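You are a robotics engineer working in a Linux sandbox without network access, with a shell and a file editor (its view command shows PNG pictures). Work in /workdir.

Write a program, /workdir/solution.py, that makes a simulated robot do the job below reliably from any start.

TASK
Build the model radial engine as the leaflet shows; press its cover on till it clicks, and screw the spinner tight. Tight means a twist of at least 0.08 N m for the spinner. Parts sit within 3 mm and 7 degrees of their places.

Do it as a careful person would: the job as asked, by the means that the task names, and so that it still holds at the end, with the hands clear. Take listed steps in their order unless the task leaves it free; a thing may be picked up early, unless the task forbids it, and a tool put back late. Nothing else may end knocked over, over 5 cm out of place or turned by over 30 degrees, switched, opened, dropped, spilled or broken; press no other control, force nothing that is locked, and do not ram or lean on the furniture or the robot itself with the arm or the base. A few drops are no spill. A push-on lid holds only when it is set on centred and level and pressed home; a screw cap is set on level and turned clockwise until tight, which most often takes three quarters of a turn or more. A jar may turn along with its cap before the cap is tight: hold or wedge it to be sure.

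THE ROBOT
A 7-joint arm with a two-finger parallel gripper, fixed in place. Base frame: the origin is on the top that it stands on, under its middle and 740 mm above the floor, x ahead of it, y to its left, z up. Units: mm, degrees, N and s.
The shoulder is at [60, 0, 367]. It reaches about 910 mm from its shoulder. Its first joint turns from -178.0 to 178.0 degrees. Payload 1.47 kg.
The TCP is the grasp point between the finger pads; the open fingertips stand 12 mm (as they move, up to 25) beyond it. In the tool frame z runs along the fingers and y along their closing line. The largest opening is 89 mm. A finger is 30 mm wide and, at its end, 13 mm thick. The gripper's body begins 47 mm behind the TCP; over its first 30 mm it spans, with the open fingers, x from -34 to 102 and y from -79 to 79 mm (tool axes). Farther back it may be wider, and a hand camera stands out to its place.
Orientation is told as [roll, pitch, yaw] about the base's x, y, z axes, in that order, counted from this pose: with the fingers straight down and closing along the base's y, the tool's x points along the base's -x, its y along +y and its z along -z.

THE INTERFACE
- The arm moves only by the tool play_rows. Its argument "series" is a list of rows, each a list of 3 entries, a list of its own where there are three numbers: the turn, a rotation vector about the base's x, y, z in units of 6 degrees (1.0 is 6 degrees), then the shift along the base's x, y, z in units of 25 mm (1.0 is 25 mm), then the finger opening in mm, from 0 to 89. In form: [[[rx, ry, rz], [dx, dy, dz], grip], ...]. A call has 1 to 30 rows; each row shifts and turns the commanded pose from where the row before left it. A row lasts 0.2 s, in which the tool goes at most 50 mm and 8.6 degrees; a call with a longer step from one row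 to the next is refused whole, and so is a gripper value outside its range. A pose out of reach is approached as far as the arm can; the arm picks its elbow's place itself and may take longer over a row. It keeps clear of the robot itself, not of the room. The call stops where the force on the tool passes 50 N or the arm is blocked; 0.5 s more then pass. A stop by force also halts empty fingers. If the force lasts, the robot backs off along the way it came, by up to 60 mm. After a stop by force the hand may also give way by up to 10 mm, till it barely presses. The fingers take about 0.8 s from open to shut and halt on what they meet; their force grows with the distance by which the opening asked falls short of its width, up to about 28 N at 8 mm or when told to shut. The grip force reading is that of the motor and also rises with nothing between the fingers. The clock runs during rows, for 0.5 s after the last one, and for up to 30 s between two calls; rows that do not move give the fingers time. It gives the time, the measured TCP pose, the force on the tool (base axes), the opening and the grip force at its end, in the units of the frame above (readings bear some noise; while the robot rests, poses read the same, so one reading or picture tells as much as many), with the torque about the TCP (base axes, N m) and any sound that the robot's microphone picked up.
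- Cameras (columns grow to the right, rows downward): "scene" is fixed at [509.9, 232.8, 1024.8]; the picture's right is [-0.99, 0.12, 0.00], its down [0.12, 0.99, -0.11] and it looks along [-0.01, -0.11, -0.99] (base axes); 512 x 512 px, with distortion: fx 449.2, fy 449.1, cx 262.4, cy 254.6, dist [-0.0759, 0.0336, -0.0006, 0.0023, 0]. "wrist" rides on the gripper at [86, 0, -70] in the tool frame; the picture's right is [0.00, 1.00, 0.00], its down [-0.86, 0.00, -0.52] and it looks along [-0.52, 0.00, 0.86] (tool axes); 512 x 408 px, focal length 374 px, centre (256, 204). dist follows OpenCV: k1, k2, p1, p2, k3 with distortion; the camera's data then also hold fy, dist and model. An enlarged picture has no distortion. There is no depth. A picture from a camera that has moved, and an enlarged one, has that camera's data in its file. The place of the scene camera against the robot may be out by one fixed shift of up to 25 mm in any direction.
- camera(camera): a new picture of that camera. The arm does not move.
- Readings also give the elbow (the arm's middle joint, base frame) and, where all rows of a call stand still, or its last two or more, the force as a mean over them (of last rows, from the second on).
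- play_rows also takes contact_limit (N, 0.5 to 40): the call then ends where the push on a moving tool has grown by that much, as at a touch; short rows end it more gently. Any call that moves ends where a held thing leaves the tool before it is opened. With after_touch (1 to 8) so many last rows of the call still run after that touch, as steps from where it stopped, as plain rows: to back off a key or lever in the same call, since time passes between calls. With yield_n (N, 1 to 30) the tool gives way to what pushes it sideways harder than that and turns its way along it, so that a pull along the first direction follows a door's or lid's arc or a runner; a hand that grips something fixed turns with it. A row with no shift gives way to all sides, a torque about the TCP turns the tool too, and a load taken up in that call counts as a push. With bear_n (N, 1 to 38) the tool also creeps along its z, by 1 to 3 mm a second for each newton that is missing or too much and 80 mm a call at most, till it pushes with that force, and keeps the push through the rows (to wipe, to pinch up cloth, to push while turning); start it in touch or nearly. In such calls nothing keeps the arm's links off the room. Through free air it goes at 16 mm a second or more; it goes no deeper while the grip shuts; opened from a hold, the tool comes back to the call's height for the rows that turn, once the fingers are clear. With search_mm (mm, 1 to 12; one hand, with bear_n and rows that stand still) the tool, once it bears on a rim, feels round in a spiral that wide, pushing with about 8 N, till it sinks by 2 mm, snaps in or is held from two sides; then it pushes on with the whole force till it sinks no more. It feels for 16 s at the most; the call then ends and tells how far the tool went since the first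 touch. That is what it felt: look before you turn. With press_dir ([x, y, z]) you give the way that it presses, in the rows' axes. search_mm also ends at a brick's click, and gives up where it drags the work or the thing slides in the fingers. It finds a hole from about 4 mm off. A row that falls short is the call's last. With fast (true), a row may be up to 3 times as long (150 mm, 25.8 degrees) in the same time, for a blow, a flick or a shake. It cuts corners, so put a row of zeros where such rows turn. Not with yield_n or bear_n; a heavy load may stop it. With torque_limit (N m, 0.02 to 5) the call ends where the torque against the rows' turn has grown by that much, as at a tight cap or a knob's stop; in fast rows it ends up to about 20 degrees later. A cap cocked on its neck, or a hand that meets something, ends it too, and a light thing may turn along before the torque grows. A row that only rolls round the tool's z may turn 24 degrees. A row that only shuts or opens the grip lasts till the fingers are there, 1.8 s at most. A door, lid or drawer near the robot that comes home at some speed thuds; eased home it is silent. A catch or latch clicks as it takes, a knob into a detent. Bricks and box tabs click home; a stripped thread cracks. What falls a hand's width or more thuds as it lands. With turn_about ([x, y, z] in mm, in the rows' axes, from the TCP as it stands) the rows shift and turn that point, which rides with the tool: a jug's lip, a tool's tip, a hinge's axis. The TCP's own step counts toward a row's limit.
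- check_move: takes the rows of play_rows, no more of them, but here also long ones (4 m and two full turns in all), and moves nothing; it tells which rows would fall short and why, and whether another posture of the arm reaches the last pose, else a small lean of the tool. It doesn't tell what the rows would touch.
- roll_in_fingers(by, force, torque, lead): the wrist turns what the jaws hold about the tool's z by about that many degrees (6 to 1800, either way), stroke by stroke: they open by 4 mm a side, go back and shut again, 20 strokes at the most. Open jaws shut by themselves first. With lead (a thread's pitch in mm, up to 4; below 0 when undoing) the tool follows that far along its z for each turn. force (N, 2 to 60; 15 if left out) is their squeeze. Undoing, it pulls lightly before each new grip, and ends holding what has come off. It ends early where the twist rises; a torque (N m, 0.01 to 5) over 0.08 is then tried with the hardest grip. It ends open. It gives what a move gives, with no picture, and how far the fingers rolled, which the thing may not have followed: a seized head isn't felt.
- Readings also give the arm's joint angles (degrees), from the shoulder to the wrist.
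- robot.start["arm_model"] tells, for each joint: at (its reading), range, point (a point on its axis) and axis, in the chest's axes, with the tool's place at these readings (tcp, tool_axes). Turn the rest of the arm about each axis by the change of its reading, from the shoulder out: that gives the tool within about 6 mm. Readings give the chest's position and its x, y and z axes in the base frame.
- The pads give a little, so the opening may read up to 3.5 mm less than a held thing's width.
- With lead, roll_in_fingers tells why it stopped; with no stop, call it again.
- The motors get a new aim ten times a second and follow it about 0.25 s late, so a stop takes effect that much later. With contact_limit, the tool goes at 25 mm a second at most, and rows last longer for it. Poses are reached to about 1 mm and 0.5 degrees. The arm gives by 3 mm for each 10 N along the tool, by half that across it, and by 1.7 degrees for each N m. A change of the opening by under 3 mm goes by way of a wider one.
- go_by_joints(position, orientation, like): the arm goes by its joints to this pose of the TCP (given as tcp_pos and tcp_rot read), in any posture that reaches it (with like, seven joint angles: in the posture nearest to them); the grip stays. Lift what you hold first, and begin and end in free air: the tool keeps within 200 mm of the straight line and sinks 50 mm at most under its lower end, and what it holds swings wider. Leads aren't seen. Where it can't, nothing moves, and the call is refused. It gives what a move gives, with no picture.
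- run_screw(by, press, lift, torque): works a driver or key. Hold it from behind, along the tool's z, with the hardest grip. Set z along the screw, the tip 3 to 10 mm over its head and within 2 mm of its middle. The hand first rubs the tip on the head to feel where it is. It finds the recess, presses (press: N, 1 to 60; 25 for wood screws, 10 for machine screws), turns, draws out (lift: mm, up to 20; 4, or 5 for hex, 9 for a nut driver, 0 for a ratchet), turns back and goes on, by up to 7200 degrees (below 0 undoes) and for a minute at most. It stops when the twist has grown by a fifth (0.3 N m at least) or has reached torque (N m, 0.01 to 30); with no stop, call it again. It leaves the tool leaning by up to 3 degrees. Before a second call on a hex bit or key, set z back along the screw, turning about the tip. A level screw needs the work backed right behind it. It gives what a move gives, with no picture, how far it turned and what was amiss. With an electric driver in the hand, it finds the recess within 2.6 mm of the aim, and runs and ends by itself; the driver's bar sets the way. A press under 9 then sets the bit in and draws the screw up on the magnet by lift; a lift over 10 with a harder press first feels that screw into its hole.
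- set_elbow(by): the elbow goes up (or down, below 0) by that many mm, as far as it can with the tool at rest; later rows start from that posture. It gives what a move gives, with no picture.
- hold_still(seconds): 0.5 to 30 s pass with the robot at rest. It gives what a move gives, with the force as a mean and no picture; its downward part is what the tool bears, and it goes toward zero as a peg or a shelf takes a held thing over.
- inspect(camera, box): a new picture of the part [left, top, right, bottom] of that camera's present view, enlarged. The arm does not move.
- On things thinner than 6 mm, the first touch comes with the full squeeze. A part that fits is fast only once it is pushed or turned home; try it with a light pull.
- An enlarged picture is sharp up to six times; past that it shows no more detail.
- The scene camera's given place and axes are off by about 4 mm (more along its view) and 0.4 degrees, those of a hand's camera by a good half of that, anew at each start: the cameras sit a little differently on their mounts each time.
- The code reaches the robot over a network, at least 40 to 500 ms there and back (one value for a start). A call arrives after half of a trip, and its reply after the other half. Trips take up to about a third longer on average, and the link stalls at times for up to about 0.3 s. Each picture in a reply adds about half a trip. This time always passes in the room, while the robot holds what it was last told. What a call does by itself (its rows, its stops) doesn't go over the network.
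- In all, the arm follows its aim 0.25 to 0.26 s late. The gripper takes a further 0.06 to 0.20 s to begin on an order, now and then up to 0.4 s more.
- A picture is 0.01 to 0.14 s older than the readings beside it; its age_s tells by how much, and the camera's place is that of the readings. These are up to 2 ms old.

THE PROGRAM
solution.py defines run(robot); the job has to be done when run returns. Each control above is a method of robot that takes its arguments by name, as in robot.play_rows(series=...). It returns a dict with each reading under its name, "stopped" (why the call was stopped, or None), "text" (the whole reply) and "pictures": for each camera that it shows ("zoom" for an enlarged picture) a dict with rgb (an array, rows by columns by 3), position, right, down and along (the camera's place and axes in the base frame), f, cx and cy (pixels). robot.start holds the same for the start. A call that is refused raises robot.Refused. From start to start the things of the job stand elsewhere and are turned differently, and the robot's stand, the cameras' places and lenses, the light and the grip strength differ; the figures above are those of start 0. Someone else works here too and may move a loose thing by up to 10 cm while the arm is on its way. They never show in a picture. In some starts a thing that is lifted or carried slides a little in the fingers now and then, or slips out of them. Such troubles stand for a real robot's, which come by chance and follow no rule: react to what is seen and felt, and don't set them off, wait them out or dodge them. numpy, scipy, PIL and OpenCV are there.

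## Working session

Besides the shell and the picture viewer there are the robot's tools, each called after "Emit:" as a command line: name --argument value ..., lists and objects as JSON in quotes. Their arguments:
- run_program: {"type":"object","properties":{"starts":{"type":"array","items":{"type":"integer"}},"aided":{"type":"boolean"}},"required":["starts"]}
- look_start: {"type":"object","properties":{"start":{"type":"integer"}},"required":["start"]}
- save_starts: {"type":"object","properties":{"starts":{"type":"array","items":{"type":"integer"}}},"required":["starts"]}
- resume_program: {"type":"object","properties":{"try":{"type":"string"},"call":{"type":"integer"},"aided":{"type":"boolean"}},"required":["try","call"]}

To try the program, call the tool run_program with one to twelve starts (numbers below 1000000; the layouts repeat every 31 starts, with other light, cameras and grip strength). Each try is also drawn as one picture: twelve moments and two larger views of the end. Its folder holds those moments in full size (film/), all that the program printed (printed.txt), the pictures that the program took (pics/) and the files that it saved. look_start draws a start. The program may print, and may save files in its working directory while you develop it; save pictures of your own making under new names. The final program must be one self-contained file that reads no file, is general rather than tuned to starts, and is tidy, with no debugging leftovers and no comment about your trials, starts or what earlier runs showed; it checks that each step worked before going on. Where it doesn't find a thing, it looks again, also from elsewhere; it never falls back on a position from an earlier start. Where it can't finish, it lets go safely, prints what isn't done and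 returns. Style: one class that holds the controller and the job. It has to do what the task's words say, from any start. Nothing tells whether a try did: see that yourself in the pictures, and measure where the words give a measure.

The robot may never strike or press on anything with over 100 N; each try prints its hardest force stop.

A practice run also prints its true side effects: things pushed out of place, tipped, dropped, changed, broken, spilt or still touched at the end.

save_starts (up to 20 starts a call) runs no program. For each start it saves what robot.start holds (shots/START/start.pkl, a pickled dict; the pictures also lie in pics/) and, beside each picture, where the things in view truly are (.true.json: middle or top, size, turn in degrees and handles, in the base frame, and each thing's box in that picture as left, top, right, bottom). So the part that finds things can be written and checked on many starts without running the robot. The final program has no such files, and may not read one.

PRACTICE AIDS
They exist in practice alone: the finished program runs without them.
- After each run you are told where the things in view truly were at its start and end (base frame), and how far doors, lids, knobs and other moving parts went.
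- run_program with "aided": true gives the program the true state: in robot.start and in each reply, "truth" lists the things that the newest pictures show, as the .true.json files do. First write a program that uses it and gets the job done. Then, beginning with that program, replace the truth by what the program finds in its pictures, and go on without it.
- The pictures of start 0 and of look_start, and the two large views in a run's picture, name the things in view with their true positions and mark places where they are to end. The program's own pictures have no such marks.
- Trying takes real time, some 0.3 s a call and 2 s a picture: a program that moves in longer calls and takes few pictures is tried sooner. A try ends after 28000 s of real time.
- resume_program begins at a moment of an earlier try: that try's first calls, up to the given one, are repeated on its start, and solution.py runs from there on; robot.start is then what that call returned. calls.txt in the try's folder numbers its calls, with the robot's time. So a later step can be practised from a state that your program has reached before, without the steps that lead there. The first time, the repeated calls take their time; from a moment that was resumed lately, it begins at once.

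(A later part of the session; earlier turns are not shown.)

```bash
cd /workdir && cat src/d_hand.py src/f_grasp.py
```

```text
# ---------------------------------------------------------------- the arm, the hand and the room they need

SHOULDER = np.array([60.0, 0.0, 367.0])
FINGERS_DOWN = np.diag([-1.0, 1.0, -1.0, 1.0])
STAND_X, STAND_Y, STAND_Z, PEDESTAL = (-127.0, 157.0), (-127.0, 227.0), (53.0, 107.0), 138.0
STAND = shape([block(STAND_X, STAND_Y, STAND_Z), rod(0 * Z, STAND_Z[0] * Z, PEDESTAL - 12, 24)], 50.0)
ELBOW_RADIUS = 75.0
FULL_OPENING, RELEASE, LIFT = 89.0, 5.0, 14.0


def pose_of(position, orientation):
    pose = shift(position)
    pose[:3, :3] = Rotation.from_euler("xyz", orientation, degrees=True).as_matrix()
    return pose @ FINGERS_DOWN


def camera_pose(picture):
    view = make_view({**picture, "rgb": np.zeros((2, 2, 3))})
    pose = shift(view.eye)
    pose[:3, :3] = view.axes.T
    return pose


def polar(hands):
    """Radius, bearing and height round the first joint; sideways and inward lean; spin (180: camera outward)."""
    offset, x, z = hands[..., :3, 3] - SHOULDER, hands[..., :3, 0], hands[..., :3, 2]
    bearing = np.arctan2(offset[..., 1], offset[..., 0])
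    lean, way = np.degrees(np.arccos(np.clip(-z[..., 2], -1, 1))), np.arctan2(z[..., 1], z[..., 0]) - bearing
    back = -x - (z - Z) * x[..., 2:] / np.maximum(1 - z[..., 2:], 1e-6)
    spin = np.degrees(np.arctan2(back[..., 1], back[..., 0]) - bearing) % 360
    return np.stack([np.hypot(offset[..., 0], offset[..., 1]), np.degrees(bearing), hands[..., 2, 3],
                     lean * np.sin(way), -lean * np.cos(way), spin], -1)


def from_polar(q):
    place = SHOULDER * (1, 1, 0) + level(q[1]) * q[0] + Z * q[2]
    return shift(place) @ turn(Z * q[1]) @ turn((q[3], q[4], 0)) @ turn(Z * q[5]) @ FINGERS_DOWN


def wrist_of(hands):
    """The wrist's centre, which lies off the tool's axis in the plane of the arm."""
    z = hands[..., :3, 2]
    flange = hands[..., :3, 3] - 247 * z
    return flange - 76 * unit(np.cross(z, np.cross(Z, flange - SHOULDER)))


def strain(hands):
    """How awkward poses are for the arm; infinite where they are out of reach."""
    _, bearing, _, sideways, inward, spin = np.moveaxis(polar(hands), -1, 0)
    wrist = wrist_of(hands) - SHOULDER
    stretch = np.linalg.norm(wrist, axis=-1)
    ahead = wrist[..., 0] * np.cos(np.radians(bearing)) + wrist[..., 1] * np.sin(np.radians(bearing))
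    spare = 168 - abs(spin - 180) - abs(sideways) * np.interp(stretch, (200, 450), (1.6, 0.4))
    cost = (np.maximum(np.maximum(stretch - 590, 210 - stretch), 0) / 25 + np.maximum(40 - spare, 0) / 25 + abs(spin - 180) / 400
            + (sideways / 20) ** 2 + (inward / 45) ** 2)
    return np.where((140 < stretch) & (stretch < 642) & (ahead > 90) & (spare > 0) & (abs(sideways) < 48), cost, np.inf)


def arm_of(start):
    """The arm's joint axes and its hand in the base frame, at known readings of the joints."""
    model, chest = start["arm_model"], np.array(start["chest position"])
    hand = shift(chest + model["tcp"])
    hand[:3, :3] = np.array(model["tool_axes"]).T
    return Record(at=np.array(model["at"]), points=chest + model["point"], axes=unit(model["axis"]), hand=hand)


def elbow_path(arm, joints, hands):
    """Where the elbow and the bend of the forearm go while the hand follows the poses with the least motion of the joints."""
    turns, path = np.array(joints) - arm.at, []
    for hand in np.repeat(hands, 2, axis=0):
        links = np.array(list(itertools.accumulate(map(turn, arm.axes * turns[:, None], arm.points), np.matmul)))
        points, axes = spread(links, arm.points[:, None])[:, 0], np.einsum("nij,nj->ni", links[:, :3, :3], arm.axes)
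        now = links[-1] @ arm.hand
        jacobian = np.vstack([np.cross(axes, now[:3, 3] - points).T / 1000, axes.T])
        miss = np.r_[np.degrees((hand - now)[:3, 3] / 1000), rotvec_between(now, hand)]
        turns = turns + jacobian.T @ np.linalg.solve(jacobian @ jacobian.T + 1e-5 * np.eye(6), miss)
        path += [points[3], points[4] - 342.5 * axes[4]]


def fingertip(opening):
    """How far the fingertips stand beyond the TCP; the fingers swing on a linkage."""
    return 25.4 - 50.5 + np.sqrt(50.5 ** 2 - (opening / 2 - 10) ** 2)


def skin(xs, ys, zs, spacing):
    """Points on the faces of a box."""
    axes = [np.linspace(a, b, int(abs(b - a) / spacing) + 2) for a, b in (xs, ys, zs)]
    grid = np.stack(np.meshgrid(*axes, indexing="ij"), -1)
    outer = np.ones(grid.shape[:3], bool)
    outer[1:-1, 1:-1, 1:-1] = False
    return grid[outer]


@functools.lru_cache(maxsize=None)
def hand_points(width, opening):
    """The room that the hand takes while it shuts from opening to width, in the tool's frame; fingertips first."""
    tip = max(fingertip(width), fingertip(opening))
    half = np.vstack([skin((-15, 15), (width / 2 + 1, opening / 2 + 13), (tip - 9, tip), 4),
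                      skin((-15, 15), (width / 2 + 1, opening / 2 + 14), (tip - 38, tip - 14), 7),
                      skin((-15, 15), (width / 2, opening / 2 + 34), (tip - 44, tip - 40), 7),
                      skin((-15, 15), (opening / 2, opening / 2 + 42), (-50, tip - 46), 8),
                      skin((-9, 9), (50, 81), (-90, -45), 9), skin((-29, 29), (0, 52), (-55, -47), 8),
                      skin((-36, 36), (0, 52), (-150, -77), 16), skin((-57, -32), (0, 25), (-120, -80), 9),
                      skin((36, 80), (0, 7), (-125, -88), 9),
                      apply(shift(86, 0, -70) @ turn(Y * -31), skin((-19, 15), (0, 17), (-28, 2), 7))])
    half = half[np.argsort(-half[:, 2], kind="stable")]
    rings = [level(a) * r + Z * z for a in range(0, 360, 30) for r, z in ((52, -165), (45, -200), (45, -240), (45, -290))]
    return np.vstack([np.stack([half, half * (1, -1, 1)], 1).reshape(-1, 3), rings]).astype(np.float32)


def finger_faces(hand, opening):
    """Triangles round both fingers, a little oversize: what they hide from the camera."""
    tip = fingertip(opening) + 0.6
    fingers = [block((-15.8, 15.8), (s * (opening / 2 - 0.4), s * (opening / 2 + 30)), (-47, tip)) for s in (1, -1)]
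    return apply(hand, np.vstack([corners[faces] for corners, faces in fingers]))


def height_map(placed):
    """The heights of some (pose, shape) pairs, in cells of 1 mm round the base."""
    heights = np.zeros((2000, 2000), np.float32)
    triangles = np.vstack([apply(pose, model.triangles) for pose, model in placed])
    triangles = triangles[np.cross(triangles[:, 1] - triangles[:, 0], triangles[:, 2] - triangles[:, 0])[:, 2] > 0.01]
    for corners in triangles[np.argsort(triangles[:, :, 2].max(1))]:
        cv2.fillConvexPoly(heights, np.rint((corners[:, :2] + 1000) * 8).astype(np.int32), float(corners[:, 2].max()), shift=3)
    return heights


def widened(heights, by):
    return cv2.dilate(heights, cv2.getStructuringElement(cv2.MORPH_ELLIPSE, (2 * by + 1,) * 2))


def height_under(heights, points):
    cells = np.clip(points[..., :2] + 1000.5, 0, 1999).astype(np.int32)
    return heights[cells[..., 1], cells[..., 0]]


def clearance(heights, points, overhang=False):
    """The least height of the points over the map and the robot's stand, whose plate overhangs its foot."""
    x, y, z = np.moveaxis(points, -1, 0)
    stand = (x > STAND_X[0]) & (x < STAND_X[1]) & (y > STAND_Y[0]) & (y < STAND_Y[1])
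    if overhang:
        stand &= (z > STAND_Z[0] + np.maximum(x + 4 - STAND_X[1], 0)) | (x * x + y * y < PEDESTAL ** 2)
    return np.min(z - np.maximum(height_under(heights, points), stand * np.float32(STAND_Z[1])), axis=-1)


def spread(poses, points):
    """The points as each of the poses carries them."""
    poses = np.asarray(poses, np.float32)
    return np.asarray(points, np.float32) @ np.swapaxes(poses[..., :3, :3], -1, -2) + poses[..., None, :3, 3]


def hand_clearance(heights, hands, points, overhang=False):
    underside = np.array([level(a) * r - Z * d for a in range(0, 360, 30) for r, d in ((25, 62), (50, 55), (75, 30))])
    return np.minimum(clearance(heights, spread(hands, points), overhang), clearance(heights, wrist_of(hands)[..., None, :] + underside))


def line(start, end, step, turn_step=7.0):
    """Poses along the straight way from start (left out) to end."""
    spin = rotvec_between(start, end)
    count = int(max(distance(start[:3, 3], end[:3, 3]) / step, np.linalg.norm(spin) / turn_step)) + 1
    return [nudged(start, np.r_[end[:3, 3] - start[:3, 3], spin] * (k + 1) / count) for k in range(count)]
# ---------------------------------------------------------------- choosing grasps


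def pinch(centre, yaws, width, depths, cost=0.0, offsets=(0, -5, 5, -9, 9), roll=0):
    """Ways to pinch a part at centre, along its y turned by each yaw. depths: how far the fingertips may reach past
    centre, best first; offsets: where centre may lie across the pads."""
    return [Record(frame=shift(centre) @ turn(Z * yaw) @ turn(X * roll), width=width, depths=depths, offsets=offsets, cost=cost)
            for yaw in yaws]


def pinches_of(name):
    """The pinches of a part, leaving out those that its symmetry repeats."""
    both = (0, 180)

    def wall(outside, height, width, depths, offsets=(0,)):
        return [p for a in range(0, 180, 15)
                for p in pinch(level(a) * (outside - width / 2) + Z * height, (a - 90, a + 90), width, depths, 1.0, offsets)]

    def toothed(width):
        faces = [p for roll in (90, -90) for p in pinch(Z * 5, (0,), 10.0, (width / 2 - 2, 2), 1.0, roll=roll)]
        return pinch(Z * 5, (0,), width, (3.3, 1.8, 0.7, -0.4), offsets=(0, -5, 5, -9, 9, -12, 12)) + faces

    if name == "exhaust ring":
        return (pinch((57, 0, 6), both, 12.0, (4.3, 2.8, 1.3), 0.0, (-6, 6, -9, 9, 0)) + wall(45.85, 6, 11.3, (4.3, 2.8, 1.3))
                + wall(45.85, 7, 9.8, (4, 2.5), (-11, 11, -12.5, 12.5)))
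    if name == "ignition ring":
        return (pinch(Z * 4, range(-50, 51, 10), 76.0, (2.6, 1.4, 0.4), offsets=(0, -5, 5, -9, 9, -12, 12))
                + pinch((47, 0, 6), both, 12.4, (4.3, 2.8, 1.3), 0.8, (-8, 8, -11, 11)) + wall(38, 4.5, 9.2, (2.6, 1.4))
                + wall(38, 5.5, 5.6, (3, 2), (-12, 12, -13, 13)))
    if name == "cylinder":
        barrel = [p for yaw, cost in ((0, 0.0), (180, 0.4)) for p in pinch((5, 0, 10), (yaw,), 19.9, (7, 5.5, 4, 2.5), cost, (0, -3, 3, -7, 7))]
        return (barrel + pinch((16, 0, 11), both, 19.9, (5, 2.5), 2.0, (-9, 9))
                + pinch((-15.6, 0, 13), both, 21.9, (8, 5), 3.0, (0, -6, 6, -10, 10))
                + pinch((0.2, 0, 13), (90, 270), 54.4, (10, 7, 4, 1), 1.0, (0, -4, 4, -8, 8))
                + [p for y in (-6, 6) for p in pinch((0.2, y, 15), (90, 270), 54.4, (6, 3), 2.5, (-9, 9, -11.5, 11.5))]
                + [p for roll in (90, -90) for p in pinch((5, 0, 10.5), both, 21.0, (7, 4, 2), 1.5, (0, -5, 5, -9, 9), roll)])
    if name == "cover":
        return (pinch(Z * 6, range(0, 120, 15), 59.7, (2.7, 1.5, 0.3))
                + pinch((PIN_CIRCLE, 0, 17), range(0, 360, 30), 5.1, (5, 3), 2.0, (0, -9, 9)))
    if name == "housing":
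        return pinch(Z * 7, (0,), 58.8, (4.5, 3, 1.5, 0))
    if name == "propeller":
        return pinch(Z * 5.5, (0, -12, 12), 23.9, (3.8, 2.3, 0.8))
    if name == "hub plate":
        return pinch(Z * 2, (0,), 25.8, (3.6, 2.4, 1.2))
    if name == "spinner":
        return pinch(Z * 7, (0,), 25.9, (5.3, 3.8, 2.3, -1), offsets=(0, -5, 5, -9, 9, -12, 12))
    return toothed(14.1 if name == "small gear" else 18.9)


def grasps_of(name, model):
    """A part's grasps in which the fingers meet it only at the pinch: the hand's pose in the part's frame, the width
    between the pads, a cost, and whether the grasp is firm enough for building the part in."""
    found = []
    pitches = np.array([turn(Y * pitch) @ FINGERS_DOWN for pitch in range(0, 360, 10)])
    for way in pinches_of(name):
        for (rank, depth), (order, offset) in itertools.product(enumerate(way.depths), enumerate(way.offsets)):
            poses = way.frame @ pitches @ shift(-offset, 0, depth - fingertip(way.width))
            x, y, z = np.moveaxis(spread(np.linalg.inv(poses), model.points), -1, 0)
            fouling = (abs(x) < 16) & (z < fingertip(way.width) + 0.8) & (abs(abs(y) - way.width / 2 - 9.7) < 9.2)
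            fouling |= (abs(x) < 30) & (z < -44)
            cost = way.cost + 0.25 * rank + 0.3 * ((order + 1) // 2)
            found += [(pose, way.width, cost, way.cost < 2) for pose in poses[~fouling.any(1)]]
    poses, widths, costs, firm = map(np.array, zip(*found))
    return Record(poses=poses, widths=widths, costs=costs, firm=firm)


def margin_maps(heights):
    return [widened(heights, by) for by in (1, 3, 6)]


def squeeze_cost(maps, hands, width, gap, overhang=False):
    """How hemmed in the hand is, with its fingers opened by gap; infinite where it would touch something."""
    points = hand_points(round(width), round(min(width + gap, FULL_OPENING)))
    cost = np.where(clearance(maps[0], spread(hands, points[:240]), overhang) < 0.7, np.inf, 0.0)
    for heights, extra in zip(maps, (np.inf, 1.2, 0.3)):
        open_ = np.nonzero(cost < np.inf)[0]
        cost[open_] += np.where(hand_clearance(heights, hands[open_], points, overhang) < 0.7, extra, 0.0)
    return cost


def can_approach(part, pose, pick, room):
    """Gives the pick a place where the hand waits before it goes in along its fingers: clear of the robot's stand,
    also with the part. False if there is none."""
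    shutting = hand_points(round(pick.width), round(pick.opening))
    points = np.vstack([shutting, apply(inverse(pick.hand) @ pose, part.rough.points)]) if pick.grasp is not None else shutting
    body = apply(pose, part.rough.points)
    on_engine = body[:, 2].min() > MAT_TOP + 9
    lifts = (max(LIFT, 4 + np.max(height_under(room.rest[1], body) - body[:, 2])),) if on_engine else (LIFT, 6, 2)
    for back, pick.lift in itertools.product((45, 70, 95, 120, 30), lifts):
        pick.hover = shift(Z * pick.lift) @ pick.hand @ shift(-Z * back)
        way = np.array(line(pick.hand @ shift(-Z * 8), pick.hover, 10) + [shift(Z * pick.lift) @ pick.hand])
        if (strain(pick.hover) < np.inf and hand_clearance(room.all[2], pick.hover, points) > 3
                and hand_clearance(room.rest[0], way, shutting, True).min() > 0):
            return True
    return False


def picks(part, pose, room):
    """The grasps that the arm can take on a lying part, about cheapest first."""
    grasps = part.grasps
    hands = (pose @ part.turns[:, None] @ grasps.poses).reshape(-1, 4, 4)
    index = np.nonzero((hands[:, 2, 2] < -0.4) & (abs(hands[:, 2, 1]) < 0.6))[0]
    least = grasps.costs[index % len(grasps.costs)] + strain(hands[index])
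    order = np.argsort(least)[:np.isfinite(least).sum()]
    for first in range(0, len(order), 60):
        batch, bound = index[order[first:first + 60]], least[order[first:first + 60]]
        styles, found = batch % len(grasps.costs), []
        for width in np.unique(grasps.widths[styles]):
            same = np.nonzero(grasps.widths[styles] == width)[0]
            squeeze = np.array([squeeze_cost(room.rest, hands[batch[same]], width, gap, True) + extra for gap, extra in ((11, 0), (6, 0.6), (3.5, 1.5))])
            found += [Record(style=styles[k], grasp=grasps.poses[styles[k]], hand=hands[batch[k]], width=width, least=bound[0],
                             opening=min(width + (11, 6, 3.5)[costs.argmin()], FULL_OPENING), cost=bound[k] + costs.min())
                      for k, costs in zip(same, squeeze.T) if costs.min() < np.inf]
        yield from sorted(found, key=lambda pick: pick.cost)


def best_berth(berths, costs, pick, maps, bound=np.inf):
    """The best of these poses for letting go of a part that is held as in pick, if it costs less than bound."""
    hands, best = berths @ pick.grasp, (bound, None)
    least = costs + strain(hands) + np.where(strain(shift(Z * 70) @ hands) < np.inf, 0, np.inf)
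    order = np.argsort(least)
    for first in range(0, len(order), 24):
        batch = order[first:first + 24]
        batch = batch[least[batch] < best[0]]
        if not len(batch):
            break
        total = least[batch] + squeeze_cost(maps, hands[batch], pick.width, RELEASE)
        if total.min() < best[0]:
            best = (total.min(), berths[batch[total.argmin()]])
    return best if best[1] is not None else (np.inf, None)


def direct_plans(part, pose, seats, room):
    """Ways to take a lying part straight to one of its seats, the best first."""
    plans = []
    for pick in picks(part, pose, room) if pose[2, 2] > 0.3 else ():
        plans.sort(key=lambda plan: plan.cost)
        while plans and plans[0].cost <= pick.least + 0.2:
            yield plans.pop(0)
        if not part.grasps.firm[pick.style]:
            continue
        if pick.style not in room.seating:
            room.seating[pick.style] = best_berth(seats.poses, seats.costs, pick, room.rest)
        cost, seat = room.seating[pick.style]
        if seat is not None:
            plans.append(Record(pick=pick, berth=seat, action="seat", cost=pick.cost + 2 * cost))
    yield from sorted(plans, key=lambda plan: plan.cost)


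def free_spots(part, heights, mat):
    """A few well separated places on the mat with most room round them, at an easy reach."""
    cells = apply(mat, PLAN[::4, ::4])
    room = 4 * ndimage.distance_transform_edt(height_under(heights, cells) < MAT_TOP + 1)
    reach = np.linalg.norm((cells - SHOULDER)[..., :2], axis=2)
    score = np.minimum(room - part.radius, 45) - 0.15 * np.maximum(abs(reach - 480) - 120, 0)
    score[(room < 12) | (off_mat(PLAN[::4, ::4]) > -min(part.radius, 35) - 15)] = -np.inf
    found = []
    while len(found) < 5 and score.max() > -np.inf:
        found.append(cells[np.unravel_index(score.argmax(), score.shape)])
        score[np.linalg.norm(cells - found[-1], axis=2) < 70] = -np.inf
    return found


def staging_poses(part, rest, room, mat):
    """Poses (with a cost) in which a part lies on the mat in the way of rest, clear of everything."""
    lying = shift(-apply(rest, part.middle)) @ rest
    lying = shift(-Z * apply(lying, part.model.points)[:, 2].min()) @ lying
    places = free_spots(part, room.rest[0], mat)
    poses = np.array([shift(place) @ turn(Z * yaw) @ lying for place in places for yaw in range(0, 360, 15)]).reshape(-1, 4, 4)
    free = clearance(room.rest[2], spread(poses, part.rough.points)) > -0.5
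    return poses[free], np.repeat(np.arange(len(places)) * 0.15, 24)[free]


def lyings_of(part, pose, room, mat):
    """The ways of lying on the mat that a part can be turned to from pose: (rest, its lean, poses, costs)."""
    leans = [(rest, angle(rest[:3, 2], Z)) for rest in part.rests]
    return [(rest, lean, *staging_poses(part, rest, room, mat)) for rest, lean in leans if lean < min(angle(pose[:3, 2], Z) + 40, 100)]


def set_downs(part, pick, lyings, room, bound=np.inf):
    """Ways to set a held part down in the open. It may be let go tilted as long as it falls the right way."""
    axis = pick.grasp[:3, 1]
    for rest, lean, poses, costs in lyings:
        if abs((rest[:3, :3] @ axis)[2]) > 0.15 or not len(poses):
            continue
        for tilt in np.arange(-3, 4) / 3 * (part.topple if lean < 1 else 10):
            tilted = turn(axis * tilt, part.middle)
            if (rest @ tilted @ pick.grasp)[2, 2] < -0.4:
                rise = apply(rest, part.model.points)[:, 2].min() - apply(rest @ tilted, part.model.points)[:, 2].min()
                extra = pick.cost + 3 + lean / 15 + (tilt / 20) ** 2
                cost, berth = best_berth(shift(Z * rise) @ poses @ tilted, costs + extra, pick, room.rest, bound)
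                if berth is not None:
                    bound = min(bound, cost + 0.5)
                    yield Record(pick=pick, berth=berth, action="stage", cost=cost, settled=shift(-Z * rise) @ berth @ inverse(tilted))


def staging_plans(part, pose, seats, room, mat):
    """Ways to move a part into the open and nearer to upright, rated with the grasp that can follow."""
    lyings, plans, tried, bound = lyings_of(part, pose, room, mat), [], set(), np.inf
    for pick in picks(part, pose, room):
        if pick.least + 3 > bound:
            break
        if pick.style not in tried and can_approach(part, pose, pick, room):
            tried.add(pick.style)
            plans += set_downs(part, pick, lyings, room, bound)
            bound = min([plan.cost + (0.5 if len(tried) > 8 else 3) for plan in plans] + [np.inf])
    plans = sorted(plans, key=lambda plan: plan.cost)
    for rank, plan in enumerate(plans):
        sequel = next(direct_plans(part, plan.settled, seats, room), None) if rank < 6 else None
        plan.cost += 6 if sequel is None else min(sequel.cost, 6)
    return plans


def plans_for(part, pose, seats, room, mat):
    """Ways to handle a lying part, the best first: straight to a seat, or by way of a better place on the mat."""
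    direct = (plan for plan in direct_plans(part, pose, seats, room) if can_approach(part, pose, plan.pick, room))
    plan = next(direct, None)
    while plan is not None and plan.cost < 4:
        yield plan
        plan = next(direct, None)
    late = [plan] + list(itertools.islice(direct, 8)) if plan is not None else []
    yield from sorted(late + staging_plans(part, pose, seats, room, mat), key=lambda entry: entry.cost)


def skewed_plans(part, pose, seats, room, mat):
    """Ways to take a part askew, so that it turns as the fingers close, and to set it down in the open."""
    for skew in (12, -12, 24, -24, 36, -36):
        for plan in staging_plans(part, turn(Z * skew, apply(pose, part.middle)) @ pose, seats, room, mat):
            pick = plan.pick
            x, y, z = apply(inverse(pick.hand) @ pose, part.model.points).T
            pick.opening = 5 + 2 * np.max(abs(y[(abs(x) < 17) & (z < fingertip(pick.width))]), initial=pick.width / 2)
            if pick.opening < FULL_OPENING and squeeze_cost(room.rest, pick.hand[None], pick.width, pick.opening - pick.width, True) < np.inf:
                yield plan


def pushes(part, pose, room, mat):
    """Level moves that would bring a part to where it can be taken, the best first."""
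    points, middle = apply(pose, part.rough.points), apply(pose, part.middle)
    climbs = off_mat(apply(inverse(mat), points)).min() < -2
    sliding = np.maximum(points, (-np.inf, -np.inf, MAT_TOP * climbs))
    moves = []
    for length, way in itertools.product((30, 55, 80), range(0, 360, 30)):
        step = level(way) * length
        if (clearance(room.rest[1], sliding + np.linspace(step / 5, step, 12)[:, None], True).min() > -1.5
                and off_mat(apply(inverse(mat), middle + step)) < max(off_mat(apply(inverse(mat), middle)) + 3, -12)):
            pick = next(picks(part, shift(step + Z * 3 * climbs) @ pose, room), None)
            moves += [(pick.cost + length / 40, step)] if pick is not None else []
    return [step for _, step in sorted(moves, key=lambda move: move[0])]


def push_plans(part, pose, seats, room, mat):
    """Ways to push a part, with the fingers set down behind it, to where it can be taken. A push beside its middle
    turns it as well."""
    middle, alone = apply(pose, part.middle), widened(height_map([(pose, part.model)]), 1)
    steps, backs = pushes(part, pose, room, mat)[:6], np.arange(part.radius + 50, -8, -1.5)
    for (opening, aside), step in itertools.product(((0, 0), (30, 0), (0, 0.4), (0, -0.4), (0, 0.75), (0, -0.75)), steps):
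        fingers, beside = hand_points(opening, opening), middle + np.cross(Z, unit(step)) * aside * part.radius
        hands = np.array([shift(*beside[:2], height) @ turn(Z * (heading(step) + way)) @ turn(Y * lean) @ FINGERS_DOWN
                          @ shift(15 * np.sign(lean), 0, -fingertip(opening))
                          for height in (2.5, MAT_TOP + 2) for way in (0, 20, -20, 180, 160, 200) for lean in range(-45, 46, 5)])
        for hand in hands[np.argsort(strain(hands))]:
            passing = apply(hand, fingers[:400]) - backs[:, None, None] * unit(step)
            gaps = np.min(passing[..., 2] - height_under(alone, passing), axis=1)
            touch = np.argmax(gaps < 0.5)
            pick = Record(hand=shift(-backs[touch - 1] * unit(step)) @ hand, width=opening, opening=opening, grasp=None)
            if touch < 1 or gaps[touch:touch + 7].min() > -3.5 or hand_clearance(room.rest[1], pick.hand, fingers, True) < 1:
                continue
            way = np.array(line(pick.hand, shift(step) @ pick.hand, 8))
            if (strain(way).max() < np.inf and hand_clearance(room.rest[1], way, fingers, True).min() > 1
                    and can_approach(part, pose, pick, Record(all=room.all, rest=room.all))):
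                yield Record(pick=pick, action="push", step=step)
                break
```

```bash
cd /workdir && sed -n 1,330p src/m_job.py
```

```text
# ---------------------------------------------------------------- the job

ATTEMPTS = 30


class EngineBuilder:
    def __init__(self, robot):
        self.robot = robot
        self.kit = build_kit()
        self.case = shape(crankcase_solids(), 2.5)
        self.arm = arm_of(robot.start)
        self.fastened = set()
        self.note(robot.start)
        self.aim, self.opening = self.hand, FULL_OPENING
        self.lens = robot.start["pictures"]["wrist"]
        self.mount = inverse(self.hand) @ camera_pose(self.lens)
        self.camera_error = np.zeros(6)
        self.mat = self.engine = self.leaflet = self.posts = self.sights = None
        self.held = self.handled = self.refuge = None
        self.loose, self.built, self.doubted, self.tried, self.surveys = [], [], [], [], 0

    # ---- moving

    def note(self, reply):
        self.reply, self.hand = reply, pose_of(reply["tcp_pos"], reply["tcp_rot"])
        if re.search("heard.*(snap|click)", reply["text"]) and self.handled is self.kit["cover"]:
            self.fastened.add("cover")
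        return reply

    def rows_through(self, poses):
        return [[(rotvec_between(a, b) / 6).tolist(), ((b - a)[:3, 3] / 25).tolist(), float(self.opening)]
                for a, b in zip([self.aim] + poses, poses)]

    def play(self, poses, **options):
        """Run the hand through the poses; gives the reason if it was stopped on the way."""
        for first in range(0, len(poses), 30):
            batch = poses[first:first + 30]
            reply = self.note(self.robot.play_rows(series=self.rows_through(batch), **options))
            reason = reply["stopped"] or ("out of reach" in reply["text"] and "out of reach")
            self.aim = self.hand if reason else batch[-1]
            if reason:
                return reason
        return None

    def glide(self, poses, **options):
        """A move through free air, ending at rest, where the arm's standing error is taken into account."""
        reason = self.play(poses + poses[-1:], **options)
        if reason:
            raise RuntimeError(f"the arm was stopped ({reason})")
        self.aim = nudged(self.aim, 0.75 * np.r_[(self.hand - self.aim)[:3, 3], rotvec_between(self.aim, self.hand)])

    def steer(self, goal):
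        """A short move that is corrected until the hand really stands at the goal."""
        for _ in range(3):
            self.glide(line(self.aim, goal, 5))
            if distance(self.hand[:3, 3], goal[:3, 3]) < 0.8:
                break

    def carried_points(self):
        points = hand_points(round(self.opening), round(min(self.opening + 10, FULL_OPENING)))
        return points if self.held is None else np.vstack([points, apply(self.held.pose, self.held.part.rough.points)])

    def route(self, goal):
        """Up, round the base at a height that clears everything, and down to the goal."""
        start, end = polar(self.aim), polar(goal)
        end[1] = start[1] + wrap(end[1] - start[1])
        way = np.linspace(start, end, 25)
        if distance(self.aim[:2, 3], goal[:2, 3]) > 8 or np.linalg.norm(rotvec_between(self.aim, goal)) > 8:
            room = hand_clearance(widened(self.heights(), 8), np.array([from_polar(q) for q in way]), self.carried_points())
            way[:, 2] = np.maximum(way[:, 2], (way[:, 2] + 25 - room).max())
        stations = np.vstack([start, way, end])
        corners = [from_polar(q) for q in stations]
        marks = np.cumsum([0] + [max(distance(a[:3, 3], b[:3, 3]) / 36, np.linalg.norm(rotvec_between(a, b)) / 7.5) + 1e-6
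                                 for a, b in zip(corners, corners[1:])])
        stops = np.r_[np.linspace(0, marks[-1], int(marks[-1]) + 2)[1:], max(marks[-1] - 0.2, 0.8 * marks[-1])]
        return [from_polar([np.interp(stop, marks, column) for column in stations.T]) for stop in np.sort(stops)]

    def in_reach(self, route, then):
        chosen = [route[k] for k in np.unique(np.linspace(0, len(route) - 1, 30 - len(then)).round().astype(int))] + list(then)
        return "fall short" not in self.robot.check_move(series=self.rows_through(chosen))["text"]

    def elbow_room(self, poses):
        """How far the elbow would stay from the wall behind the leaflet on the way through the poses."""
        return WALL_X - ELBOW_RADIUS - apply(inverse(self.engine), elbow_path(self.arm, self.reply["joint angles"], poses))[:, 0].max()

    def travel(self, goal, then=()):
        """Go to a goal from which the arm can also go on to the poses in then; false if it is out of reach."""
        twist = max(abs(self.reply["joint angles"][2]), abs(self.reply["joint angles"][4]))
        route = self.route(goal)
        cramped = self.elbow_room([*route, *then]) < 60
        if cramped or (twist > 65 and self.held is None) or not self.in_reach(route, then):
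            if twist < 12 and not cramped:
                return False
            self.set_posture(goal)
            route = self.route(goal)
            if self.elbow_room([*route, *then]) < 25 or not self.in_reach(route, then):
                return False
        self.glide(route)
        return True

    def set_posture(self, goal):
        """Go by the joints to a place high over the goal, so that the elbow ends up on top and the wrist untwisted."""
        def high_over(pose):
            radius, bearing, *_, spin = polar(pose)
            return np.array([np.clip(radius, 360, 520), bearing, 340, 0, 0, spin])

        self.play(line(self.aim, shift(Z * np.clip(260 - self.aim[2, 3], 0, 70)) @ self.aim, 30))
        self.glide(line(self.aim, from_polar(high_over(self.aim)), 30))
        place = high_over(goal)
        pose = from_polar(place)
        orientation = Rotation.from_matrix((pose @ FINGERS_DOWN)[:3, :3]).as_euler("xyz", degrees=True)
        self.note(self.robot.go_by_joints(position=pose[:3, 3].tolist(), orientation=orientation.tolist(),
                                          like=[place[1], -10, 0, 125, 0, 55, 180 - place[5]]))
        self.aim = pose

    def assembly(self):
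        """The engine as far as it is built, as (pose, shape) pairs."""
        return [(self.engine, self.case)] + [(self.engine @ item.pose, item.part.model) for item in self.built]

    def fixtures(self):
        return self.assembly() + [(self.mat, FRAME), (self.leaflet, LEAFLET)]

    def heights(self, without=None):
        loose = [(item.pose, item.part.model) for item in self.loose if item is not without]
        return height_map([(self.mat, MAT), (self.mat, RAILS), (self.mat, WALL)] + self.fixtures() + loose)

    def room(self, item=None):
        """Height maps with and without a loose part, widened by some margins."""
        return Record(all=margin_maps(self.heights()), rest=margin_maps(self.heights(item)), seating={})

    # ---- looking

    def photo(self, box, others=()):
        """An enlarged picture from the hand's camera; the fingers and the (pose, shape) pairs in others may hide things."""
        picture = self.robot.inspect(camera="wrist", box=[int(v) for v in box])["pictures"]["zoom"]
        hiding = [finger_faces(self.hand, self.reply["width"])] + [apply(pose, model.triangles) for pose, model in others]
        return make_view(picture, self.camera_error, np.vstack(hiding))

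    def close_up(self, centre, radius, others=()):
        """An enlarged picture of the ball round centre."""
        local = apply(inverse(self.hand @ self.mount), centre)
        size = np.array(self.lens["rgb"].shape[1::-1])
        middle = local[:2] / local[2] * self.lens["f"] + (self.lens["cx"], self.lens["cy"])
        span = size * np.clip(2 * radius * self.lens["f"] / local[2] / size[1], 1 / 6, 1)
        corner = np.clip(middle - span / 2, 0, size - span)
        return self.photo(np.r_[corner, corner + span], others)

    def sighting(self, target, way, slant, reach, above=10.0):
        """The hand's pose with the camera at reach from target, on its side toward the heading way,
        slant degrees off the vertical; the target shows that many degrees above the picture's middle."""
        ray = self.mount[:3, :3] @ apply(turn(X * above), Z)
        pitch = np.degrees(np.arctan2(-ray[0], ray[2])) - slant
        hand = turn(Z * (way + 180)) @ turn(Y * pitch) @ FINGERS_DOWN
        return shift(target - apply(hand, self.mount[:3, 3] + ray * reach)) @ hand

    def measure_case(self, frame, attempt):
        """Find the crankcase near the mat's frame, and with it the hand camera's place on its mount; gives the match."""
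        centre = apply(frame, Z * CASE_TOP)
        bearing = heading(centre - SHOULDER) + (0, 15, -15)[attempt]
        view = self.close_up(centre, 125 + 35 * attempt)
        guesses = [frame @ turn(Z * (quarter + off)) for quarter in range(0, 360, 90) for off in range(-6, 7, 3)]
        poses = search(self.case, guesses, [view], centre, 50 + 30 * attempt, 1.5)
        self.engine, _ = max((fit(self.case, pose, [view], prior=(pose, UPRIGHT)) for pose in poses), key=lambda entry: entry[1])
        self.mat, self.leaflet = self.engine, self.engine @ shift(200, 0, -MAT_TOP)
        centre, pictures = apply(self.engine, Z * CASE_TOP), [view.picture]
        for way, slant, reach in ((-100, 30, 200), (-30, 40, 170), (30, 10, 190), (100, 30, 220)):
            if self.travel(self.sighting(centre, bearing + way, slant, reach)):
                pictures.append(self.close_up(centre, 68).picture)
        self.engine, self.camera_error, match = calibrate(self.case, *rough_mounting(self.case, self.engine, centre, pictures), pictures)
        self.mat = self.engine
        return match

    def find_engine(self):
        """Find the mat, then the crankcase on it, and choose two viewpoints for watching over the work."""
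        size = self.robot.start["pictures"]["scene"]["rgb"].shape[1::-1]
        views = [make_view(self.robot.inspect(camera="scene", box=[0, 0, *size])["pictures"]["zoom"])]
        for attempt in range(3):
            frame = find_mat(views)
            overhead = self.sighting(apply(frame, Z * CASE_TOP), heading(frame[:3, 3] - SHOULDER), 5, 330 + 50 * attempt)
            self.set_posture(overhead)
            self.glide(line(self.aim, overhead, 30))
            views.append(make_view(self.robot.camera(camera="wrist")["pictures"]["wrist"]))
            if self.measure_case(frame, attempt) > 0.3:
                centre = apply(self.engine, Z * 50)
                self.posts = [self.sighting(centre, heading(centre - SHOULDER) + way, 22, 290, 6) for way in (-60, 60)]
                self.sights = self.look_at_engine()[0]
                return
        raise RuntimeError("the crankcase is not found")

    def look_at_engine(self, centre=None, radius=0):
        """Pictures of the whole engine from its two viewpoints, and enlarged ones of the ball round centre."""
        wholes, details, self.opening = [None, None], [], FULL_OPENING
        for k in np.argsort([np.linalg.norm(rotvec_between(self.aim, post)) for post in self.posts]):
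            if not self.travel(self.posts[k]):
                raise RuntimeError("the engine's viewpoint is out of reach")
            wholes[k] = self.close_up(apply(self.engine, Z * 50), 105)
            details += [self.close_up(centre, radius, self.assembly())] if radius else []
        self.refit_engine(wholes)
        for view in wholes:
            view.engine = self.engine
        return wholes, details

    def survey(self):
        """Look over the mat and the table round it, strip by strip, for the leaflet and the parts still to be built in."""
        along = self.mat[:3, 1] * np.sign(self.mat[:3, 1] @ (self.mat[:3, 3] - SHOULDER))
        across, further = ((25, 0), (25, 0), (-40, 45), (90, -30))[self.surveys % 4]
        views, self.opening, self.surveys = [], FULL_OPENING, self.surveys + 1
        for strip, slant in ((-1, 20), (0, 3), (1, -5)):
            self.travel(self.sighting(apply(self.mat, X * across) + along * (255 * strip + further), heading(along), slant, 440))
            views += [self.photo((left, 0, left + 351, 280)) for left in (0, 161)]
        plan = make_plan(views, self.mat)
        if (leaflet := find_leaflet(plan, self.mat)) is not None:
            self.leaflet = leaflet
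        built = [item.part.name for item in self.built]
        wanted = [(part, ORDER.count(name) - built.count(name)) for name, part in self.kit.items()]
        found = find_parts(views, plan, self.mat, self.fixtures() + [(np.eye(4), STAND)], [w for w in wanted if w[1]], self.doubted)
        for item in self.loose:
            if (sum(other.part is item.part for other in found) < ORDER.count(item.part.name) - built.count(item.part.name)
                    and all(distance(item.middle, other.middle) > 15 for other in found)):
                item.studied = False
                found.append(item)
        self.loose = found

    def forget(self, item):
        self.loose = [other for other in self.loose if other is not item]

    def viewpoints(self, target, reach):
        """Two hand poses from which the camera sees target from well apart."""
        heights, points, bearing = widened(self.heights(), 8), self.carried_points(), heading(target - SHOULDER)
        options = []
        for way, slant, above in itertools.product(range(-150, 151, 30), (-40, -25, -10, 5, 20, 35, 48, 60), (10, -3)):
            hand = self.sighting(target, bearing + way, slant, reach, above)
            ray = unit(apply(hand, self.mount[:3, 3]) - target)
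            cost = strain(hand) + (slant / 50) ** 2 + 0.2 * (above < 0)
            if (cost < np.inf and hand_clearance(heights, hand, points) > 25
                    and clearance(heights, target + ray * np.arange(35, reach, 4)[:, None], True) > 0):
                options.append((cost, hand, ray))
        pairs = [(a[0] + b[0] + np.linalg.norm(rotvec_between(a[1], b[1])) / 150 + max(30 - angle(a[2], b[2]), 0) / 4, a[1], b[1])
                 for a, b in itertools.combinations(sorted(options, key=lambda option: option[0])[:40], 2)]
        if not pairs:
            raise RuntimeError("no clear view")
        hands = min(pairs, key=lambda pair: pair[0])[1:]
        return sorted(hands, key=lambda hand: np.linalg.norm(rotvec_between(self.aim, hand)))

    def look_round(self, centre, radius):
        """Enlarged pictures of a place from two sides."""
        views, self.opening = [], FULL_OPENING
        for hand in self.viewpoints(centre, max(185, 3.2 * radius)):
            if self.travel(hand):
                views.append(self.close_up(centre, radius + 14, self.assembly()))
        if not views:
            raise RuntimeError("no view is in reach")
        return views

    def study(self, item):
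        """Measure a loose part; false if it is not there."""
        part = item.part
        item.views = self.look_round(item.middle, part.radius)
        yaw = heading(item.pose[:3, 0]) if part.name in ("cylinder", "propeller") else None
        pose, match = likeliest(part, lying_fits(part, item.middle, item.views, self.mat, yaw, 15, 3), item.views, self.mat)
        if match < 1.3 * part.match or self.handled is part:
            fits = [(pose, match + 0.03)] + tumbled_fits(part, item.middle, item.views, 18)
            pose, match = likeliest(part, fits, item.views, self.mat)
            match -= 0.03 * (pose is fits[0][0])
        doubts = sum(distance(item.middle, place) < 14 for place in self.doubted)
        item.studied = match > part.match * 0.85 ** min(doubts, 2) and mat_share(part.model, pose, item.views[0]) < 0.3
        if item.studied:
            item.pose, item.middle = pose, apply(pose, part.middle)
        return item.studied

    def search_engine(self, part):
        """Look for a part that has come to lie on the engine, where that has changed since the last step."""
        wholes = self.look_at_engine()[0]
        changes = [changed(now, before) for now, before in zip(wholes, self.sights)]
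        for place in lumps(part, wholes, changes, height_map([(self.mat, MAT)] + self.assembly())):
            views = self.look_round(place, part.radius + 6)
            fits = [(pose, match, agreement(part, pose, wholes, changes, self.assembly()))
                    for pose, match in tumbled_fits(part, place, views, max(12, part.radius / 3))]
            pose, match, agreed = max(fits, key=lambda entry: entry[1] + 0.4 * entry[2])
            if match > 0.75 * part.match and agreed > 0.5:
                middle = apply(pose, part.middle)
                self.loose = [item for item in self.loose if distance(item.middle, middle) > 15]
                if not self.accept(part, pose, wholes):
                    self.loose.append(Record(part=part, pose=pose, middle=middle, views=views, studied=True))
                return

    # ---- handling

    def set_fingers(self, opening, rows=1):
        self.opening = float(np.clip(opening, 0, FULL_OPENING))
        self.play([self.aim] * rows)

    def seats(self, part):
        """Poses (with a cost) in which a part may be let go in the engine."""
        cover = next((item.pose for item in self.built if item.part.name == "cover"), np.eye(4))
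        if part.name == "cylinder":
            places = [turn(Z * 360 * k / 7) @ shift(50.6, 0, SEAT_HEIGHT[part.name]) for k in range(7)]
        elif part.name == "small gear":
            places = [shift(apply(cover, level(120 * k) * PIN_CIRCLE) * (1, 1, 0) + Z * COVER_TOP) for k in range(3)]
        else:
            places = [shift(Z * SEAT_HEIGHT[part.name]) @ turn(Z * 90 * (part.period == 180))]
        taken = [item.pose[:3, 3] for item in self.built if item.part is part]
        places = [place for place in places if all(distance(place[:3, 3], other) > 8 for other in taken)]
        drops = (0, 3, 6, 9, 11) if part.name == "large gear" else (0,)
        poses, costs = zip(*[(self.engine @ place @ shift(Z * drop) @ spin, drop / 20)
                             for place in places for spin in part.turns for drop in drops])
        return Record(poses=np.array(poses), costs=np.array(costs))

    def go_in(self, item, pick):
        """From the place where it waits, take the hand in to the part; gives the pose that it aimed at."""
        part, self.refuge, item.studied = item.part, pick.hover, False
        view = self.close_up(item.middle, part.radius + 10, self.assembly())
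        match = fit(part.model, item.pose, [view], (0.6, 0.3, 0.15), (item.pose, np.diag([1, 1, 30, 3, 3, 0.3])))[1]
        if match < 0.13 and pick.grasp is not None:
            raise RuntimeError(f"the {part.name} is not where it was")
        hand = fit(part.model, item.pose, item.views + [view], (0.4, 0.2, 0.15))[0] @ inverse(item.pose) @ pick.hand
        self.glide(line(self.aim, hand @ shift(-Z * 22), 5), contact_limit=6)
        stopped = self.play(line(self.aim, hand @ shift(-Z * 6), 4) + line(hand @ shift(-Z * 6), hand, 2) + [hand], contact_limit=6)
        if stopped and distance(self.hand[:3, 3], hand[:3, 3]) > 2.5:
            raise RuntimeError(f"the fingers met something at the {part.name}")
        if stopped:
            self.play([shift(Z * 0.7) @ self.hand])
        return hand

    def pick_up(self, item, pick):
        """Go in round the part, close and lift."""
        hand = self.go_in(item, pick)
        self.set_fingers(pick.width - 10, 2)
        if not -4.5 < self.reply["width"] - pick.width < 3:
            self.set_fingers(pick.opening, 2)
```

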